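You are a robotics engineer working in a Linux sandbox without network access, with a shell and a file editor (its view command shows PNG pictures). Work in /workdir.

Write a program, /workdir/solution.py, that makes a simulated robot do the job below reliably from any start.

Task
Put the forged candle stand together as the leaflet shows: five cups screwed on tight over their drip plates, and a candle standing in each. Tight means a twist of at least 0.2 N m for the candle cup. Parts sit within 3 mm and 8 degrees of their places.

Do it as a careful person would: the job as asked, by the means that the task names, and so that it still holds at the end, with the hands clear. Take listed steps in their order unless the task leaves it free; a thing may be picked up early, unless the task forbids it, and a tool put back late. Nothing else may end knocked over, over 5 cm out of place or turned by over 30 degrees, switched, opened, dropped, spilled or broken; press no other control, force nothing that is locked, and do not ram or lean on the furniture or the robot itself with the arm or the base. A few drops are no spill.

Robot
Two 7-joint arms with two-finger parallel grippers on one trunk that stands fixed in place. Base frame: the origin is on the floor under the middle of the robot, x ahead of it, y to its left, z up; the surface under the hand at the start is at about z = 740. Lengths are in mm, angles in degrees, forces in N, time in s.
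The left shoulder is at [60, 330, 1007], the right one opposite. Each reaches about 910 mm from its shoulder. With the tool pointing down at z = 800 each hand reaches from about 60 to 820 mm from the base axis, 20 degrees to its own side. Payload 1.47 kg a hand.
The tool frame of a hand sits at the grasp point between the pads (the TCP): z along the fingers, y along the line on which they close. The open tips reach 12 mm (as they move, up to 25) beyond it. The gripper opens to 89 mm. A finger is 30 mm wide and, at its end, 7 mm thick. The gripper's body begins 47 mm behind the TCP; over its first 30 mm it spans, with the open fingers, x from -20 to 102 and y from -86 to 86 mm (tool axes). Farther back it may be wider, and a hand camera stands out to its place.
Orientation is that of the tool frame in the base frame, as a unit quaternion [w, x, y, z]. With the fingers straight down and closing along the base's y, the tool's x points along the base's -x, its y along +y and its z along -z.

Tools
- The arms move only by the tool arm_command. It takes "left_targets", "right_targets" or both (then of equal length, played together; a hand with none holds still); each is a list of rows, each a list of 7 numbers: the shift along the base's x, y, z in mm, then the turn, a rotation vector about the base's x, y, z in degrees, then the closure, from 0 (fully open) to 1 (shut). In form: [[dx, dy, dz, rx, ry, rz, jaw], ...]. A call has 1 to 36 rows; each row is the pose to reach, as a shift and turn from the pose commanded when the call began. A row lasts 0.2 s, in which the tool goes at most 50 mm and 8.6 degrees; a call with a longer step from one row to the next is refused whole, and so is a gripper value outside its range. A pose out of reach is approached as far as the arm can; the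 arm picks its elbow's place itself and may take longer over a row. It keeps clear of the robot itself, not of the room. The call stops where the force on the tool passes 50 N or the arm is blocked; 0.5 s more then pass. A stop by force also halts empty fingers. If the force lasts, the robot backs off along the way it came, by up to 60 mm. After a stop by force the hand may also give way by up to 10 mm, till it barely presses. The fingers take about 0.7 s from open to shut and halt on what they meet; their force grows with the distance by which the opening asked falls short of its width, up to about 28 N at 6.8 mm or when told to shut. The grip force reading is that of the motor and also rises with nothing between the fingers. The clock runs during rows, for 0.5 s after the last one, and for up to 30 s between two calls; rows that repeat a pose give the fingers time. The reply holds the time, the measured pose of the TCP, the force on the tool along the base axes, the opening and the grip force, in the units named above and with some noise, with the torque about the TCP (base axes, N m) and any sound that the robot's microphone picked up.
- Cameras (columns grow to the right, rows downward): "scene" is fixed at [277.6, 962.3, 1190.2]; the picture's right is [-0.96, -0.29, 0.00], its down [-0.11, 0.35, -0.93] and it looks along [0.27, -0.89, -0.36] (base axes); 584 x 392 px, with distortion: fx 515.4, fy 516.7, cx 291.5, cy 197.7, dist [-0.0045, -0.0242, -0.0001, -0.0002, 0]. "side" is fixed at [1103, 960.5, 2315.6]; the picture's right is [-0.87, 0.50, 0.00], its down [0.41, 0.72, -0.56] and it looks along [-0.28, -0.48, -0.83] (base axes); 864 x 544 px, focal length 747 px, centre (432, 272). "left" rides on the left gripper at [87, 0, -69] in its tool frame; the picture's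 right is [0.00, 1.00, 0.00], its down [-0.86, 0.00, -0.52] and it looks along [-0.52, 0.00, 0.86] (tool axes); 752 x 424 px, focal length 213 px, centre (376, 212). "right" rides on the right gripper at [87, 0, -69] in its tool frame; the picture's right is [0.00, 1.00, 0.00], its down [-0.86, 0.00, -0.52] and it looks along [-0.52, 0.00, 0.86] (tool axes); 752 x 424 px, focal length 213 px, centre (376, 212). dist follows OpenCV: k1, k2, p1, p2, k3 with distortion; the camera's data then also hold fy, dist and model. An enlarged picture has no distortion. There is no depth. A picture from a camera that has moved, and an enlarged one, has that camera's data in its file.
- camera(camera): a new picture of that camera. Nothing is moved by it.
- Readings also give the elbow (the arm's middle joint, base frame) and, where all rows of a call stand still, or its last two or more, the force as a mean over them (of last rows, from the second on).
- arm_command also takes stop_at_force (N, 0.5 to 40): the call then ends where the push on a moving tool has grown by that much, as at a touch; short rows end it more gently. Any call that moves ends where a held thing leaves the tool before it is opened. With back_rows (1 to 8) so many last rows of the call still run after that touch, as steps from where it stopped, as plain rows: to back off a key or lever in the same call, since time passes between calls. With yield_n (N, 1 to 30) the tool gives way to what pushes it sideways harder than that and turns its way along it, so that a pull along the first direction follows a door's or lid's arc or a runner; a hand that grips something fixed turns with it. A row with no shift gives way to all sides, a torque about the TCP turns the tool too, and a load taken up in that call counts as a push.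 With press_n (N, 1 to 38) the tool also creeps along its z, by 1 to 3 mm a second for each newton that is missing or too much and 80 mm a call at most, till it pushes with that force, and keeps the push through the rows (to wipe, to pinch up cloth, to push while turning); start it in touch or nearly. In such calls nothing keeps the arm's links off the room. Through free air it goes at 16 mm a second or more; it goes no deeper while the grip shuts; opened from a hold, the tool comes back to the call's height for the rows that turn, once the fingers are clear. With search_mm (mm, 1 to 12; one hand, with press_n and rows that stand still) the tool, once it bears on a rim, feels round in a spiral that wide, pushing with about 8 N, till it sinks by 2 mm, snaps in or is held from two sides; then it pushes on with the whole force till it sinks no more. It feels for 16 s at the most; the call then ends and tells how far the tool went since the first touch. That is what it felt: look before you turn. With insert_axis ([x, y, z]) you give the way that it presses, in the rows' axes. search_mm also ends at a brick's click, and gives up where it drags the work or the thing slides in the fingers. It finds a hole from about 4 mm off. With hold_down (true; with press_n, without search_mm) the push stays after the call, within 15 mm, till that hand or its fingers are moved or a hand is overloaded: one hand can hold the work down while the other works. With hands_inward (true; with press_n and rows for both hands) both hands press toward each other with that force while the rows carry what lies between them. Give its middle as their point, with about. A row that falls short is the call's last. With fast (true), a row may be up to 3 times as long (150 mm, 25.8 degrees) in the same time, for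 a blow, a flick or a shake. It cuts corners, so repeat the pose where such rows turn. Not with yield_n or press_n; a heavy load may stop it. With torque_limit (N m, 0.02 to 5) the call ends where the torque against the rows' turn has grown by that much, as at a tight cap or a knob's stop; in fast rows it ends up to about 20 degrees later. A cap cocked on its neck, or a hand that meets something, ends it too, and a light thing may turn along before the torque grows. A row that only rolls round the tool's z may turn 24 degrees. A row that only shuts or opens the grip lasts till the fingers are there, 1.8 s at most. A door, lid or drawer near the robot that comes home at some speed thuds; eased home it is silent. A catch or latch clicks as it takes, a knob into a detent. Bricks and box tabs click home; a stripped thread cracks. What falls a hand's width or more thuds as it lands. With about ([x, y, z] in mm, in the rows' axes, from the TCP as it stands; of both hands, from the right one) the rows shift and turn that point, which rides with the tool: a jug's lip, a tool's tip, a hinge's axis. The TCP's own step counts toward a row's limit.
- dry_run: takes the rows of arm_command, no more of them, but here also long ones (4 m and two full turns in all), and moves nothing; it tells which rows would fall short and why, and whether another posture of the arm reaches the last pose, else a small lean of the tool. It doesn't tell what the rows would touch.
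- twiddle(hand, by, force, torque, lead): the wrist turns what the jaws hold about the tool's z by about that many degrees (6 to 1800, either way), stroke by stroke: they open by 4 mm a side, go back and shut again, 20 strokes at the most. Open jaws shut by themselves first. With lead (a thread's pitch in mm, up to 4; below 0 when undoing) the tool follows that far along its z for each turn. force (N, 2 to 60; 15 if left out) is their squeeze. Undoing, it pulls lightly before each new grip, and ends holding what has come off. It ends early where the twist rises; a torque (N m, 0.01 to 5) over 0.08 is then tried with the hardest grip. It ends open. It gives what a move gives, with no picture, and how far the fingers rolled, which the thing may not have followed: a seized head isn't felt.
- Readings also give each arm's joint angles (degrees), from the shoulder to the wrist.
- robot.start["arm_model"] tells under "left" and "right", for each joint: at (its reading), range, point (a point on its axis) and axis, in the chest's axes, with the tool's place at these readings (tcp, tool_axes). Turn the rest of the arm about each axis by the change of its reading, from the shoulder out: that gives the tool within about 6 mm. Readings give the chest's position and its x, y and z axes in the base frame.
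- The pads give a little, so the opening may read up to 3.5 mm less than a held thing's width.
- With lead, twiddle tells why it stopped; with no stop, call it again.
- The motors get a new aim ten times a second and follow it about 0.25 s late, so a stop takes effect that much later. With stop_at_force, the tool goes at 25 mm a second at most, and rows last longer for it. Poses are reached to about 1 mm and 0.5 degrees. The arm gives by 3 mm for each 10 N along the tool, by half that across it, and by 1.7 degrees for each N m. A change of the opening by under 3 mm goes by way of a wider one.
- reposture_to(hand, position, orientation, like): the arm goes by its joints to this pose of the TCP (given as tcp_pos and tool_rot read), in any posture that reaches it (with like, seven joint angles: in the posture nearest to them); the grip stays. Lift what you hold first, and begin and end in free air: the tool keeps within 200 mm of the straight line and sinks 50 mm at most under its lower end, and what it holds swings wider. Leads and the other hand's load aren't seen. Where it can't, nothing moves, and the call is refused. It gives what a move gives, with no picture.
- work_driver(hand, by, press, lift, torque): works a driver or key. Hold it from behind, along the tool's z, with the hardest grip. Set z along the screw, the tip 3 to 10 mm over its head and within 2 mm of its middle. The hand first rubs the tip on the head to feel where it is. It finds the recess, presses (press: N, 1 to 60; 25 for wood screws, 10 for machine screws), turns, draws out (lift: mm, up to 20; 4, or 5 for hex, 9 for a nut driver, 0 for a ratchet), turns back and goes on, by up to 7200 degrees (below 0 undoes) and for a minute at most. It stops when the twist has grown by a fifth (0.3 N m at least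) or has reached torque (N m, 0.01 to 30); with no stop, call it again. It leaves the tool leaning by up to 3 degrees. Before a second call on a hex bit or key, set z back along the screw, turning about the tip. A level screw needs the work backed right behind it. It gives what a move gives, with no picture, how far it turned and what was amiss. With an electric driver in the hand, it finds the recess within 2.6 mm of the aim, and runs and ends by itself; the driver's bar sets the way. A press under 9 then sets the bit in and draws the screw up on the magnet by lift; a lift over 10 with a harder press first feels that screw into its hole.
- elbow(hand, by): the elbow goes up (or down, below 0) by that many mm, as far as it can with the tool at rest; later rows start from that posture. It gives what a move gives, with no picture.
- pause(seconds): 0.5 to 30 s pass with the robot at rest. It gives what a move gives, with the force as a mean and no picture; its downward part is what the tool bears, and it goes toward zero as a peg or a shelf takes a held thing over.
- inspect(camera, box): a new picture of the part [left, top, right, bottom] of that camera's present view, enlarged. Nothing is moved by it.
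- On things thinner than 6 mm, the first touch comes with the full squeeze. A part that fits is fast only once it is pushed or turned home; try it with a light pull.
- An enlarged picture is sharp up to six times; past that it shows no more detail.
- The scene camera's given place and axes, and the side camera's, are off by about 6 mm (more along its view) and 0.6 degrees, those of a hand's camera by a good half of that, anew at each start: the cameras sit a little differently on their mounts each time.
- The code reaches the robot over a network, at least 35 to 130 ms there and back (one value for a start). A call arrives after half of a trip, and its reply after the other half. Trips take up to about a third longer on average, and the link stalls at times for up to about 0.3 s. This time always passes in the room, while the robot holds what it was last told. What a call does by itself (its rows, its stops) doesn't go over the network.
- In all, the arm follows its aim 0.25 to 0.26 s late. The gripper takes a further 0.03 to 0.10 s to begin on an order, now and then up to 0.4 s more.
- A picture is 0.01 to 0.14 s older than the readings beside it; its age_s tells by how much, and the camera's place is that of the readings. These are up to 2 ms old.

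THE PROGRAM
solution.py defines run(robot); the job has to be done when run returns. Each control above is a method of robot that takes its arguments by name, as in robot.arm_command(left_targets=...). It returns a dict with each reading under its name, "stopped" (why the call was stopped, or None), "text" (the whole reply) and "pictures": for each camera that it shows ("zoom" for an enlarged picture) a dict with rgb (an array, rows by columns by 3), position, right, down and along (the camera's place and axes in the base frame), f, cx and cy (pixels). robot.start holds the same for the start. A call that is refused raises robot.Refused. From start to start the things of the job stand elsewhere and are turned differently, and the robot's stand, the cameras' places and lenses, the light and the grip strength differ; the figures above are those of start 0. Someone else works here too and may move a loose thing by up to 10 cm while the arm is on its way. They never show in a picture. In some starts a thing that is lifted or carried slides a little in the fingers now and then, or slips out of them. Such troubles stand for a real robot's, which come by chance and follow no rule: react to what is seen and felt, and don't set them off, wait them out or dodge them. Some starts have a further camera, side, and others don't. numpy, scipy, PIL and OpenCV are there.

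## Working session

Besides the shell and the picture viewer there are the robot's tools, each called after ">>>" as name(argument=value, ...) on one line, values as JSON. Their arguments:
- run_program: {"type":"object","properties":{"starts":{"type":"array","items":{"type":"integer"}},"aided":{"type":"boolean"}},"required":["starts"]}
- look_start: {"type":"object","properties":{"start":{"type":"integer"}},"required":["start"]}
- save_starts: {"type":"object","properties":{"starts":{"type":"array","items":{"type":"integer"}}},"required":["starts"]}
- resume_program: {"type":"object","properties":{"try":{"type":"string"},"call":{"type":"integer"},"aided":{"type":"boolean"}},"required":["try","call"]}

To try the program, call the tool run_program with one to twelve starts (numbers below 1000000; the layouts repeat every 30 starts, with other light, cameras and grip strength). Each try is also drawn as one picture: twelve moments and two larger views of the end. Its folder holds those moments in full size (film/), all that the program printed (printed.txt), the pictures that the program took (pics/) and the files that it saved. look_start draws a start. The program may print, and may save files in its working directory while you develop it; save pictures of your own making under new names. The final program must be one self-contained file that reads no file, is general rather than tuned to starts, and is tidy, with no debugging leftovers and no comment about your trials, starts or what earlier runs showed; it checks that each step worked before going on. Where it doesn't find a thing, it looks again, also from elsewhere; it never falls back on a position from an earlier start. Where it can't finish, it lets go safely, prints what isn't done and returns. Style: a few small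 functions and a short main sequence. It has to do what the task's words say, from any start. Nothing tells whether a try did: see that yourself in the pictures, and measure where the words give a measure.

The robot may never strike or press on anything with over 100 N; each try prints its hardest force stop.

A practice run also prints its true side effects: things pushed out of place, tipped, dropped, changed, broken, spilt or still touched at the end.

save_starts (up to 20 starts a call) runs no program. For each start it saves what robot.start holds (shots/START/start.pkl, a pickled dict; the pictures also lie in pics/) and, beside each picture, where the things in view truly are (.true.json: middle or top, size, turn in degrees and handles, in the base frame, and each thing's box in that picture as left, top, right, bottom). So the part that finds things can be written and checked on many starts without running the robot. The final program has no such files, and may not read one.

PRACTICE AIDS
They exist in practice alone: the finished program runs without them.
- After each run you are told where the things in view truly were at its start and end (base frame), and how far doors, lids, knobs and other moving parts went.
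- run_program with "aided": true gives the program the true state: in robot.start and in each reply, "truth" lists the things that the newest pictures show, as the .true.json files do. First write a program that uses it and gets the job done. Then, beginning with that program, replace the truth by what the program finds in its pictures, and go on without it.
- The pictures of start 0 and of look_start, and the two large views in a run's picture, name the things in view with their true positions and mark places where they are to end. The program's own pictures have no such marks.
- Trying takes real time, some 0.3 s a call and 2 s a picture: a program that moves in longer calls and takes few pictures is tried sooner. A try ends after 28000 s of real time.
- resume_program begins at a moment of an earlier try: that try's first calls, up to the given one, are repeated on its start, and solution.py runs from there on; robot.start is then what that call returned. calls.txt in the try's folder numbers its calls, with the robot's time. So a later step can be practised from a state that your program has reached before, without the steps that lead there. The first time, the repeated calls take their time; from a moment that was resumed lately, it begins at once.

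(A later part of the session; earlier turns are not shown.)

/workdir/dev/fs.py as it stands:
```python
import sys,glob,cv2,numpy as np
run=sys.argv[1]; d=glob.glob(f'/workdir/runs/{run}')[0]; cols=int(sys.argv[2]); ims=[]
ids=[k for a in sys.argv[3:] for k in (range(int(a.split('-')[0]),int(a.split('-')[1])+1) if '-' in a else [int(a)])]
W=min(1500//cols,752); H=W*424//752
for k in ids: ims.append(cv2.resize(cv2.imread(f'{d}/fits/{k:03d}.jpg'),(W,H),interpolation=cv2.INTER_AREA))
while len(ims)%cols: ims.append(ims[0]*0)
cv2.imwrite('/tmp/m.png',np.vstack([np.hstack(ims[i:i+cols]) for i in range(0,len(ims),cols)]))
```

```bash
cd /workdir && python3 dev/sum.py; grep -E 'undo|push|twiddle|candle: ' runs/024*/log.txt | cut -c1-230 | head -40
```

```text
## 024_start0 [2313s c989] end cpu 419 rss 363
   [76s c37] TROUBLE the post is not where it was
   [144s c72] found 20 of 20 lacking {} lowest candle [526 325 745] 5 0.65; candle [524 381 745] 5 0.67; candle [531 211 745] 4 0.79
   [782s c351] lower cup: entry 8.5 end -2.0 left 6.5 miss [ 0.7 0.6 6.5 0. -0.1 0.3] F [-0.5 -0.3 -1.1]
   [788s c359] lower cup: entry 8.5 end -2.0 left 6.9 miss [ 0.6 -0.5 6.9 -0.1 0.2 0. ] F [-0.9 -0.2 0.1]
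   [793s c365] lower cup: entry 8.5 end -2.0 left 7.0 miss [-0. -0.2 7. -0. -0. 0. ] F [-0.3 -0.7 -0.2]
   [798s c371] lower cup: entry 8.5 end -2.0 left 6.3 miss [-0.4 -0.4 6.3 0. -0.1 -0.1] F [0.1 0.2 0.5]
   [799s c372] TROUBLE the cup does not go on
   [908s c422] found 8 of 8 lacking {} lowest candle [524 381 745] 5 0.67; candle [526 324 745] 5 0.69; candle [531 211 745] 4 0.74
   [930s c434] lower cup: entry 8.5 end -2.0 left 6.4 miss [-0.1 -0.5 6.4 0.1 -0. 0.2] F [-0.8 -0.2 -1.2]
   [936s c442] lower cup: entry 8.5 end -2.0 left 6.3 miss [-0.2 -0.2 6.3 0.2 -0. -0.3] F [ 0.3 0.1 -0.4]
   [1328s c552] TROUBLE the candle has moved in the fingers
   [1440s c602] found 3 of 3 lacking {} lowest candle [524 381 745] 6 0.64; candle [524 323 745] 2 0.67; candle [343 89 745] 1 0.89
   [1490s c633] lower candle: entry 21.5 end -2.0 left 14.8 miss [-0.9 0.6 14.8 0.3 -0.1 -0. ] F [-1. 1.5 0.5]
   [1520s c653] TROUBLE the candle has moved in the fingers
   [1646s c709] found 1 of 3 lacking {'candle': 2} lowest candle [560 14 745] 1 0.75
   [1725s c744] found 1 of 3 lacking {'candle': 2} lowest candle [560 15 745] 1 0.76
   [1733s c747] TROUBLE the candle is not where it was
   [1829s c786] found 1 of 3 lacking {'candle': 2} lowest candle [560 14 745] 1 0.76
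   [1918s c822] found 1 of 3 lacking {'candle': 2} lowest candle [560 16 745] 0 0.86
   [1926s c825] TROUBLE the candle is not where it was
   [2013s c864] found 1 of 3 lacking {'candle': 2} lowest candle [560 14 745] 1 0.74
   [2096s c900] found 1 of 3 lacking {'candle': 2} lowest candle [560 15 745] 1 0.80
   [2103s c903] TROUBLE the candle is not where it was
   [2198s c944] found 1 of 3 lacking {'candle': 2} lowest candle [560 15 745] 2 0.70
   [2294s c981] found 1 of 3 lacking {'candle': 2} lowest candle [560 15 745] 1 0.75
   [2302s c984] TROUBLE the candle is not where it was
   low: look_ 0.16#0 sight 0.38#134cand check 0.26#117cand line_ 0.70#24spin confi 0.00#99cand turns 1134 1141 2 1066 1115 1101
[573s c281] twiddle  | fingers rolled: 1050.0 | strokes: 7 z 969.9
[596s c282] twiddle  | fingers rolled: 84.0 | strokes: 3 | stopped: the twist at the wrist rose to the torque asked for z 969.4
[680s c299] twiddle  | fingers rolled: 1090.0 | strokes: 7 z 948.5
[703s c300] twiddle  | fingers rolled: 51.0 | strokes: 2 | stopped: the twist at the wrist rose to the torque asked for z 948.4
[742s c333] undo then redo, 1 degree a step: -0.26 -0.28 -0.27 -0.28 -0.30 -0.20 -0.18 -0.18 -0.22 -0.21 -0.12 -0.15 -0.07 -0.09 -0.09 -0.10 | 0.07 0.13 0.17 0.13 0.15 0.18 0.14 0.25 0.25 0.18 0.22 0.27 0.23 0.36 0.38 0.26 |
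[753s c334] twiddle  | fingers rolled: 2.0 | strokes: 2 | stopped: the twist at the wrist rose to the torque asked for z 948.6
[1017s c451] twiddle  | fingers rolled: 1066.0 | strokes: 8 | stopped: the twist at the wrist rose to the torque asked for z 950.3
[1103s c468] twiddle  | fingers rolled: 1060.0 | strokes: 7 z 913.0
[1125s c469] twiddle  | fingers rolled: 55.0 | strokes: 2 | stopped: the twist at the wrist rose to the torque asked for z 912.7
[1228s c498] twiddle  | fingers rolled: 1090.0 | strokes: 7 z 913.6
[1248s c499] twiddle  | fingers rolled: 11.0 | strokes: 2 | stopped: the twist at the wrist rose to the torque asked for z 913.4
[1270s c515] lower candle: entry 21.5 end -2.0 left -0.1 miss [-0.2 -0.4 -0.1 -0.2  0.3 -0.3] F [-0.1 -0.2  0.5]
[1278s c521] push 885.8 F3 885.8 F5 885.7 F7 885.7 F8 885.7 F12
[1282s c525] confirm candle: score 0.89 off [ 1.4  1.3  2.  -0.3  0.4 -0. ]
[1301s c537] lower candle: entry 21.5 end -2.0 left 0.3 miss [-0.   0.   0.3 -0.   0.1  0.1] F [-0.2  0.8  0. ]
[1305s c541] confirm candle: score 0.44 off [ 0.7 -0.1 -2.2 -0.2  0.1  0. ]
[1425s c594] confirm candle: score 0.00 off [ -0.3   0.6 -12.    0.2   0.6  -0. ]
[1429s c596] confirm candle: score 0.17 off [-0.2  1.  -6.8  0.7  0.2  0. ]
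[1433s c598] confirm candle: score 0.40 off [-0.2  1.1 -0.1  1.   1.1  0. ]
[1437s c600] confirm candle: score 0.59 off [-2.5  1.7  2.1 -0.1  2.2  0. ]
[1440s c602] confirm candle: score 0.74 off [-0.4  1.9  1.   1.   0.7  0. ]
[1462s c614] lower candle: entry 21.5 end -2.0 left 2.5 miss [ 0.3  0.   2.5 -0.1 -0.2 -0.1] F [ 0.  -0.3  1. ]
[1466s c618] confirm candle: score 0.81 off [ 3.6  1.6  0.9  0.8 -1.4 -0. ]
[1490s c633] lower candle: entry 21.5 end -2.0 left 14.8 miss [-0.9  0.6 14.8  0.3 -0.1 -0. ] F [-1.   1.5  0.5]
[1496s c639] lower candle: entry 21.5 end -2.0 left -0.6 miss [-0.6  0.8 -0.6  0.3  0.4 -0. ] F [-1.1  2.4  1.5]
[1500s c643] confirm candle: score 0.61 off [ 0.7  0.  -0.9  0.6  0.5  0. ]
[1620s c695] confirm candle: score 0.03 off [ 0.9 -1.2 -9.2 -0.8 -0.3  0. ]
[1625s c697] confirm candle: score 0.10 off [ 1.7  0.3 -6.6 -0.4 -0.9  0. ]
[1628s c699] confirm candle: score 0.40 off [0.7 2.5 0.2 2.  0.3 0. ]
[1631s c701] confirm candle: score 0.31 off [ 1.9  1.6 -4.5  0.7 -1.3  0. ]
[1636s c703] confirm candle: score 0.39 off [-1.  -1.6 -4.  -2.   1.3 -0. ]
[1638s c705] confirm candle: score 0.38 off [ 2.6 -1.  -0.4 -2.1 -2.6  0. ]
[1643s c707] confirm candle: score 0.38 off [ 0.7  2.4 -2.3  0.9 -1.   0. ]
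[1646s c709] confirm candle: score 0.76 off [-0.3  1.5  1.8  0.4  0.4  0. ]
[1722s c742] confirm candle: score 0.54 off [ 1.8  0.7  1.5  0.8 -1.   0. ]
[1725s c744] confirm candle: score 0.54 off [-1.1  0.2  1.1  0.8  1.6 -0. ]
[1825s c784] confirm candle: score 0.52 off [ 2.5  1.   1.3  0.7 -1.2  0. ]
[1829s c786] confirm candle: score 0.43 off [ 3.5 -4.  -0.8 -4.  -3.3  0. ]
[1910s c818] confirm candle: score 0.53 off [ 2.2  0.7  1.8  0.8 -1.   0. ]
[1914s c820] confirm candle: score 0.34 off [ 2.  -2.2 -0.2 -2.7 -2.1 -0. ]
```

```bash
cd /workdir && grep -E 'c(33[5-9]|34[0-9]|35[0-9]|44[2-9]|45[0-5])\]' runs/024*/log.txt | cut -c1-130; grep -E 'fit#(9[6-9]|10[0-9]|11[0-9]) ' runs/024*/log.txt | cut -c1-120 | grep check_hold; python3 dev/fs.py 024* 3 55 56 57 96 99 100 117 116 134
```

```text
[757s c338]   fit#53 confirm 0.81 at [439.4 -50.4 909. ] moved [ 1.1 -0.2 -0.5  0.   0.   0. ]
[757s c338] confirm cup: score 0.81 off [ 1.1 -0.2 -0.5  0.   0.   0. ]
[757s c338] mount cup cpu 72
[757s c338] take cup right [459.3 144.8 778.7] yaw 165 tilt 0
[764s c341]   fit#54 sight 0.97 at [459.9 144.  740. ] moved [ 0.7 -0.8  0.   0.   0.   0. ]
[778s c348]   fit#55 check_hold 1.05 at [ 326.8 -186.1  946.2] moved [ 0.5  0.   0.3  0.1  0.2 -0.1]
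[778s c348]   fit#56 line_up 0.79 at [ 385.6 -117.3  740.8] moved [3.1 1.  0.8 0.  0.  0. ]
[782s c351] lower cup: entry 8.5 end -2.0 left 6.5 miss [ 0.7  0.6  6.5  0.  -0.1  0.3] F [-0.5 -0.3 -1.1]
[783s c354]   fit#57 check_hold 0.98 at [ 324.5 -187.4  945.4] moved [-1.5 -0.4 -0.  -1.4  5.1  0.1]
[783s c354]   fit#58 line_up 0.80 at [ 385.6 -117.3  740.7] moved [3.  1.  0.7 0.  0.  0. ]
[785s c356]   fit#59 check_hold 1.02 at [ 329.5 -185.7  946.6] moved [-0.1  0.  -0.1  0.1  0.2  0.1]
[785s c356]   fit#60 line_up 0.87 at [ 386.  -117.5  741. ] moved [ 0.4 -0.1  0.3  0.   0.   0. ]
[788s c359] lower cup: entry 8.5 end -2.0 left 6.9 miss [ 0.6 -0.5  6.9 -0.1  0.2  0. ] F [-0.9 -0.2  0.1]
[936s c442] lower cup: entry 8.5 end -2.0 left 6.3 miss [-0.2 -0.2  6.3  0.2 -0.  -0.3] F [ 0.3  0.1 -0.4]
[938s c445]   fit#77 check_hold 0.97 at [ 327.7 -186.3  946.2] moved [-0.6 -0.2  0.1 -0.5  1.5  0.2]
[938s c445]   fit#78 line_up 0.84 at [ 385.6 -117.6  740.4] moved [2.1 0.5 0.4 0.  0.  0. ]
[941s c448] lower cup: entry 8.5 end -2.0 left 2.5 miss [-0.1 -0.1  2.5  0.1  0.4 -0. ] F [  0.2   0.3 -10.4]
[1017s c451] twiddle  | fingers rolled: 1066.0 | strokes: 8 | stopped: the twist at the wrist rose to the torque asked for z 950.3
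[1021s c455]   fit#79 confirm 1.11 at [ 328.2 -186.7  909.9] moved [ 0.4 -0.4  0.4  0.   0.   0. ]
[1021s c455] confirm cup: score 1.11 off [ 0.4 -0.4  0.4  0.   0.   0. ]
[1021s c455] mount cup cpu 112
[1021s c455] take cup right [ 733.5 -437.   778.7] yaw -15 tilt 0
[1328s c552]   fit#98 check_hold 0.32 at [ 324.3 -183.1  972. ] moved [-3.4  3.6 -0.   3.5  3.  -0.1]
[1458s c611]   fit#105 check_hold 0.62 at [ 325.  -188.1  969. ] moved [-2.2 -2.2 -3.7 -1.2  1.   0.1]
[1484s c628]   fit#109 check_hold 0.55 at [433.5 -47.8 970.6] moved [-5.2  2.4 -1.2  0.6  2.5 -0. ]
[1487s c630]   fit#111 check_hold 0.60 at [437.8 -49.8 969.4] moved [-0.4 -0.  -0.9  0.1  0.4 -0.1]
[1492s c636]   fit#113 check_hold 0.70 at [439.8 -50.5 973. ] moved [ 0.6 -0.4  0.9 -0.7 -0.9  0. ]
[1520s c653]   fit#117 check_hold 0.26 at [ 382.2 -116.4  992.3] moved [-1.4  1.3 -0.5  0.4  0.8 -0. ]
```

View /tmp/m.png

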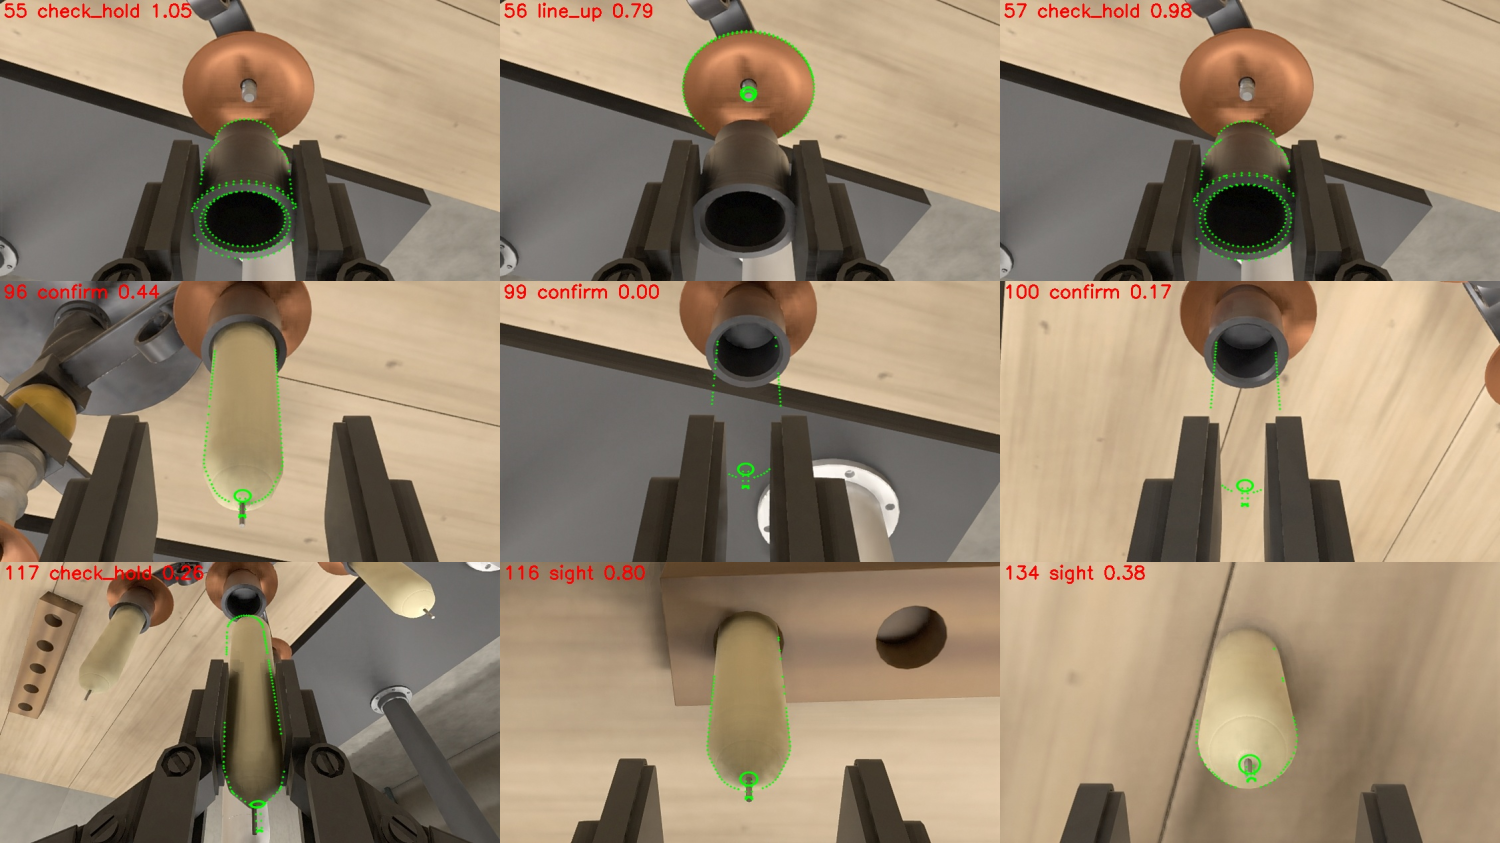

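```bash
cd /workdir && wc -l src/*.py && cat src/a_shapes.py src/b_vision.py
```

```text
  193 src/a_shapes.py
  122 src/b_vision.py
  181 src/c_find.py
  174 src/d_hand.py
  360 src/e_scene.py
  209 src/f_job.py
 1239 total
"""Puts the forged candle stand together: foot, stack, drip plates, cups and candles.

Lengths are in mm and angles in degrees. A pose is a 4 x 4 matrix in the base frame.
"""
from collections import Counter, namedtuple
from functools import lru_cache
from operator import itemgetter

import cv2
import numpy as np
from scipy import ndimage
from scipy.spatial import cKDTree
from scipy.spatial.transform import Rotation

TABLE = 740.
UP = np.array([0., 0., 1.])
NOTHING = np.zeros((0, 3))
first = itemgetter(0)


class Trouble(Exception):
    """A step did not work."""


# ---------------------------------------------------------------- poses

def shift(x=0., y=0., z=0.):
    pose = np.eye(4)
    pose[:3, 3] = x, y, z
    return pose


def spin(x=0., y=0., z=0.):
    pose = np.eye(4)
    pose[:3, :3] = cv2.Rodrigues(np.radians([x, y, z]))[0]
    return pose


def apply(pose, points):
    return np.asarray(points) @ pose[:3, :3].T + pose[:3, 3]


def nudged(pose, step, pivot):
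    """The pose shifted by step[:3] and turned by step[3:] about the pivot."""
    return shift(*(pivot + step[:3])) @ spin(*step[3:]) @ shift(*-pivot) @ pose


def step_between(a, b):
    turn = Rotation.from_matrix(b[:3, :3] @ a[:3, :3].T).as_rotvec(degrees=True)
    return np.r_[b[:3, 3] - a[:3, 3], turn]


def unit(v):
    return v / (np.linalg.norm(v, axis=-1, keepdims=True) + 1e-9)


def heading(v):
    return np.degrees(np.arctan2(v[1], v[0]))


def wrap(angle, period=360):
    return (angle + period / 2) % period - period / 2


def aim(point, yaw, tilt=0):
    """A tool pose: fingers down and camera toward the yaw, then the fingers tilted that way."""
    return shift(*point) @ spin(z=yaw) @ spin(y=-tilt) @ spin(x=180)


def lean(pose):
    return np.degrees(np.arccos(np.clip(pose[2, 2], -1, 1)))


# ---------------------------------------------------------------- the parts

def mesh(grid, spacing=2):
    """Samples on the edges of a tube of rings: point, tangent, both face normals, kind of edge.

    The kind is 1 for a sharp edge, 0 for one that shows only as an outline, -1 for a hollow one.
    """
    after = np.roll(grid, -1, 1)
    normal = unit(np.cross(after[:-1] - grid[1:], after[1:] - grid[:-1]))
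    padded = np.concatenate([0 * normal[:1], normal, 0 * normal[:1]])
    a, b, one, other = (np.vstack([t.reshape(-1, 3) for t in pair]) for pair in (
        (grid, grid[:-1]), (after, grid[1:]), (padded[:-1], normal), (padded[1:], np.roll(normal, 1, 1))))
    kind = np.where(np.sum(np.cross(one, other) * (b - a), 1) > 1e-6, -1, np.sum(one * other, 1) < .85)
    count = (np.linalg.norm(b - a, axis=1) / spacing + 1).astype(int)
    part = np.concatenate([(np.arange(n) + .5) / n for n in count])[:, None]
    a, b, one, other, kind = (np.repeat(t, count, 0) for t in (a, b, one, other, kind))
    return np.c_[a + part * (b - a), unit(b - a), one, other, kind]


def lathe(*profile, at=np.eye(4)):
    """A round body from (radius, height) pairs."""
    angle = np.linspace(0, 2 * np.pi, 48, endpoint=False)
    return mesh(np.array([apply(at, np.c_[r * np.cos(angle), r * np.sin(angle), z + 0 * angle]) for r, z in profile]))


def block(*profile, spacing=2):
    """A square-edged body from (half length, half width, height) triples."""
    return mesh(np.array([[(x, y, z), (-x, y, z), (-x, -y, z), (x, -y, z)] for x, y, z in profile], float), spacing)


def stud(at):
    return lathe((3, 0), (3, 8.7), (2.1, 10), at=at)


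def scrolled_arm(span, rise, scroll_at, scroll, hole):
    parts = [block((*hole, 0), (15, 15, 0), (15, 15, 16), (11, 11, 16), (hole[0] + 1.2, hole[1] + 1.2, 16), (*hole, 14.8))]
    bend, section = rise - 7, ((8, 3), (4, 3), (0, 3), (-4, 3), (-8, 3), (-8, -3), (8, -3))
    arc = [(15, 3, 0)] + [(span - bend + bend * np.sin(a), 3 + bend - bend * np.cos(a), a)
                          for a in np.linspace(0, np.pi / 2, 7)]
    for side in (spin(), spin(z=180)):
        parts += [mesh(np.array([apply(side, [(x - t * np.sin(a), y, z + t * np.cos(a))
                                              for y, t in section]) for x, z, a in arc])),
                  lathe((scroll - 2.5, -6), (scroll, -6), (scroll, 6), (scroll - 2.5, 6),
                        at=side @ shift(scroll_at, 0, 7 + scroll) @ spin(x=90)),
                  lathe((12, -4), (12, 0), (3, 0), at=side @ shift(span, 0, rise)),
                  stud(side @ shift(span, 0, rise))]
    return np.vstack(parts)


# A part is gripped at grip over its base, where it has that width; the fingertips may go depth lower.
Kind = namedtuple("Kind", "edges colour height width grip depth")
KINDS = {
    "foot": Kind(np.vstack([lathe((80, 0), (80, 9.2), (17, 19)), lathe((17, 19), (17, 24), (8, 24)),
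                            block((6, 4, 24), (6, 4, 178), (3, 3, 188)), stud(shift(z=191))]), "iron", 201, 10, 155, 16),
    "sleeve": Kind(lathe((7.5, 0), (14.9, 0), (15.9, 1), (15.9, 6), (14.5, 6.1), (14.5, 55.9), (15.9, 56), (15.9, 61),
                         (14.9, 62), (7.5, 62)), "iron", 62, 32, 58, 14),
    "long arm": Kind(scrolled_arm(125, 46, 79, 15.5, (6.5, 4.5)), "iron", 16, 30, 13, 10.5),
    "collar": Kind(lathe((8.7, 0), (12.5, 0), (15.7, 3.5), (17.6, 8.5), (18, 13), (17.6, 17.5), (15.7, 22.5),
                         (12.5, 26), (8.7, 26), (7.7, 25)), "brass", 26, 36, 13, 10),
    "short arm": Kind(scrolled_arm(88, 40, 51, 12, (4.5, 6.5)), "iron", 16, 30, 13, 10.5),
    "spindle": Kind(lathe((8.7, 0), (13.7, 0), (13.7, 5), (11, 6), (9.8, 17), (12, 23), (9.8, 29), (11, 40), (13.7, 41),
                          (13.7, 46), (8.7, 46), (7.7, 45)), "steel", 46, 27, 43, 13),
    "plate": Kind(lathe((3.4, 0), (10, 0), (19, 2.6), (26.5, 6.6), (26.5, 8), (19, 4.1), (10, 1.5), (3.4, 1.5)),
                  "copper", 8, 53, 7.3, 11),
    "cup": Kind(lathe((3, 0), (11, 0), (11, 6), (13.6, 12), (13.6, 31), (15, 33), (15, 34), (12.25, 34), (11.05, 32.8)),
                "iron", 34, 29, 29, 15),
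    "candle": Kind(lathe((.1, 0), (10.5, 0), (10.5, 80), (8, 87), (2, 92), (.7, 92), (.7, 99)), "wax", 92, 21, 60, 18),
}
POST_TOP = block((6, 4, 178), (3, 3, 188), spacing=.3)
STACK = {"sleeve": 24, "long arm": 86, "collar": 102, "short arm": 128, "spindle": 144}
SEATS = {"long arm": (125, 46), "short arm": (88, 40)}


class Thing:
    """A part, or the stand with all that is on it."""

    def __init__(self, name, pose):
        self.name, self.pose, self.kind = name, pose, KINDS[name]
        self.load([])

    def load(self, parts):
        """Records the parts on it, as their names and places in its own axes."""
        self.parts, self.edges, self.outline = parts, self.kind.edges, OUTLINES[self.name]
        for name, place in parts:
            edges = KINDS[name].edges.copy()
            edges[:, :12] = (edges[:, :12].reshape(-1, 3) @ place[:3, :3].T).reshape(-1, 12)
            edges[:, :3] += place[:3, 3]
            self.edges, self.outline = np.r_[self.edges, edges], np.r_[self.outline, apply(place, OUTLINES[name])]

    def points(self):
        return apply(self.pose, self.outline)

    def places(self, name):
        return [place for other, place in self.parts if other == name]

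    def has(self, name, place):
        return any(np.linalg.norm((other - place)[:2, 3]) < 30 for other in self.places(name))


def thinned(points, spacing):
    return points[np.unique(np.round(points / spacing), axis=0, return_index=True)[1]]


OUTLINES = {name: thinned(kind.edges[:, :3], 4.5) for name, kind in KINDS.items()}


def fingertip(width):
    """How far the fingers reach beyond the TCP at this opening."""
    return np.sqrt(55 ** 2 - (35.5 - .491 * (89 - width)) ** 2) - 30


@lru_cache(None)
def gripper(width):
    """Boxes (low corner, high corner) round the fingers, their links, the body and the camera, in tool axes."""
    half, tip = width / 2, fingertip(width)
    side = np.array([[(-15.5, half, tip - 14), (15.5, half + 9, tip)], [(-15.5, half, -35), (15.5, half + 18, tip - 14)],
                     [(-18, half, -80), (18, 52 + .38 * width, -35)]])
    return np.r_[side, np.sort(side * (1, -1, 1), 1),
                 [[(-20, -52, -80), (33, 52, -47)], [(-57, -52, -140), (38, 52, -80)], [(-48, -48, -290), (48, 48, -140)],
                  [(70, -15, -100), (110, 15, -62)], [(36, -15, -125), (95, 15, -90)]]]


# ---------------------------------------------------------------- pictures

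CAMERA = shift(86.63, .05, -69.25) @ spin(y=-31.14) @ spin(z=90)


class View:
    """A picture from a hand camera, with the error of the camera's mount taken out."""

    def __init__(self, picture, mount, width):
        self.rgb, self.f, self.width = picture["rgb"], picture["f"], width
        self.middle = np.array([picture["cx"], picture["cy"]]) - .5
        self.given = np.eye(4)
        self.given[:3] = np.array([picture[k] for k in ("right", "down", "along", "position")]).T
        self.tool = self.given @ np.linalg.inv(CAMERA)
        self.correct(mount)
        self.fields = {}

    def correct(self, mount):
        pose = self.given @ shift(*mount[:3]) @ spin(*mount[3:])
        self.eye, self.axes = pose[:3, 3], pose[:3, :3]

    def pixel(self, points):
        ray = (points - self.eye) @ self.axes
        return (ray[..., :2] / np.maximum(ray[..., 2:], 1) * self.f + self.middle).astype("f4")

    def shows(self, points):
        """Which points are in the picture and not behind the gripper."""
        uv = self.pixel(points)
        rays = apply(np.linalg.inv(self.tool), points) - CAMERA[:3, 3]
        cuts = (gripper(self.width)[:7, :, None] - CAMERA[:3, 3]) / rays
        behind = np.any(cuts.min(1).max(2) < np.minimum(cuts.max(1).min(2), 1), 0) & (rays[:, 0] < 0)
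        return np.all((uv > 2) & (uv < np.array(self.rgb.shape[1::-1]) - 3), 1) & ~behind

    def field(self, blur):
        """Direction of the edges as a doubled angle; its length tells how they stand out."""
        if blur not in self.fields:
            image = cv2.GaussianBlur(np.sqrt(self.rgb.astype("f4") + 4), (0, 0), .6 + .4 * blur)
            gx, gy = cv2.Sobel(image, cv2.CV_32F, 1, 0), cv2.Sobel(image, cv2.CV_32F, 0, 1)
            xx, yy, xy = (cv2.transform(a * b, np.ones((1, 3))) for a, b in ((gx, gx), (gy, gy), (gx, gy)))
            scale = np.sqrt((xx + yy + 1e-6) * (cv2.GaussianBlur(xx + yy, (0, 0), 2.5 + blur) + 6 / (1 + blur)))
            self.fields[blur] = cv2.GaussianBlur(np.dstack([(xx - yy) / scale, 2 * xy / scale]), (0, 0), .4 + .7 * blur)
        return self.fields[blur]


def visible(edges, pose, view, blockers):
    """Points and tangents of the edges that should show in the view."""
    to_eye = apply(np.linalg.inv(pose), view.eye) - edges[:, :3]
    one, other = (np.einsum("ij,ij->i", edges[:, k:k + 3], to_eye) > 0 for k in (6, 9))
    points = apply(pose, edges[:, :3])
    some = np.flatnonzero(np.where(edges[:, 12] > 0, one | other, (one != other) & (edges[:, 12] == 0)))
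    some = some[view.shows(points[some])]
    depth = np.linalg.norm(points - view.eye, axis=1)
    cell = (view.pixel(points) * depth.mean() / view.f / 2.5).clip(0, 999).astype(int) @ (1, 1000)
    cell = np.unique(cell, return_inverse=True)[1]
    nearest = np.full(len(points), np.inf)
    np.minimum.at(nearest, cell, depth)
    some = some[depth[some] < nearest[cell[some]] + 10]
    if len(blockers):
        steps = np.minimum(np.arange(12, 300, 2.5), depth[some, None])
        rays = points[some, None] + unit(view.eye - points[some])[:, None] * steps[..., None]
        some = some[~np.isin(*(np.floor(p / 4.5).astype(int) @ (1, 1000, 1000000) for p in (rays, blockers))).any(1)]
    return points[some], edges[some, 3:6] @ pose[:3, :3].T


def matcher(edges, pose, pivot, views, blockers, blur):
    """A function that rates small steps from the pose by how well the edges lie on those of the views."""
    terms, total = [], 0
    for view in views:
        points, tangents = visible(edges, pose, view, blockers)
        if len(points) < 10:
            continue
        some = np.linspace(0, len(points) - 1, min(len(points), 80 + 400 // len(views))).astype(int)
        points, tangents = points[some], tangents[some]
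        uv = view.pixel(points)
        u, v = unit(view.pixel(points + .5 * tangents) - uv).T
        moves = np.r_[np.eye(3)[:, None] + 0 * points, np.cross(np.radians(np.eye(3))[:, None], points - pivot)]
        slope = (view.pixel(points + moves) - view.pixel(points - moves)) / 2
        pixels = blur * view.f / np.linalg.norm(pivot - view.eye)
        terms.append((view.field(min((0, 2, 4, 8), key=lambda b: abs(b - pixels))), uv, slope.reshape(6, -1),
                      np.c_[v * v - u * u, -2 * u * v].ravel()))
        total += len(points)

    def rate(steps):
        score = np.zeros(len(steps))
        for field, uv, slope, direction in terms:
            where = (steps.astype("f4") @ slope).reshape(len(steps), -1, 2) + uv
            score += cv2.remap(field, where, None, cv2.INTER_LINEAR).reshape(len(steps), -1) @ direction
        return score / max(total, 1)
    return rate


def fit(edges, pose, views, spread, blockers=NOTHING, blurs=(1, .4, 0), axes=np.eye(3), size=100, trust=0):
    """The pose within the spread (three shifts, three turns, along the axes) that fits the views, and its score.

    Going to the end of a spread costs so much trust.
    """
    rng = np.random.default_rng(0)
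    pivot = apply(pose, edges[:, :3].mean(0))
    basis = np.kron(np.eye(2), axes.T) * np.array(spread, float)[:, None]
    crowd, best = rng.uniform(-1, 1, (4 * size, 6)), np.zeros(6)
    crowd[0] = 0
    for blur in blurs:
        middle = best @ basis
        rate = matcher(edges, nudged(pose, middle, pivot), pivot + middle[:3], views, blockers, blur)
        score = rate(crowd @ basis - middle) - trust * np.sum(crowd ** 2, 1)
        for _ in range(10):
            order = np.argsort(-score)[:size]
            crowd, score = crowd[order], score[order]
            a, b, c = rng.integers(size, size=(3, size))
            trial = np.clip(crowd[a // 2] + .6 * (crowd[b] - crowd[c]) + rng.normal(0, .002, (size, 6)), -1, 1)
            crowd = np.r_[crowd, trial]
            score = np.r_[score, rate(trial @ basis - middle) - trust * np.sum(trial ** 2, 1)]
        best = crowd[score.argmax()]
    return nudged(pose, best @ basis, pivot), score.max()


def fit_turned(edges, pose, views, spread, blurs):
    """The fit of an upright shape that looks the same from both ends, however it is turned."""
    return max((fit(edges, pose @ spin(z=turn), views, (spread, spread, 0, 0, 0, 10), blurs=blurs, size=50)
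                for turn in range(-90, 90, 15)), key=itemgetter(1))
```

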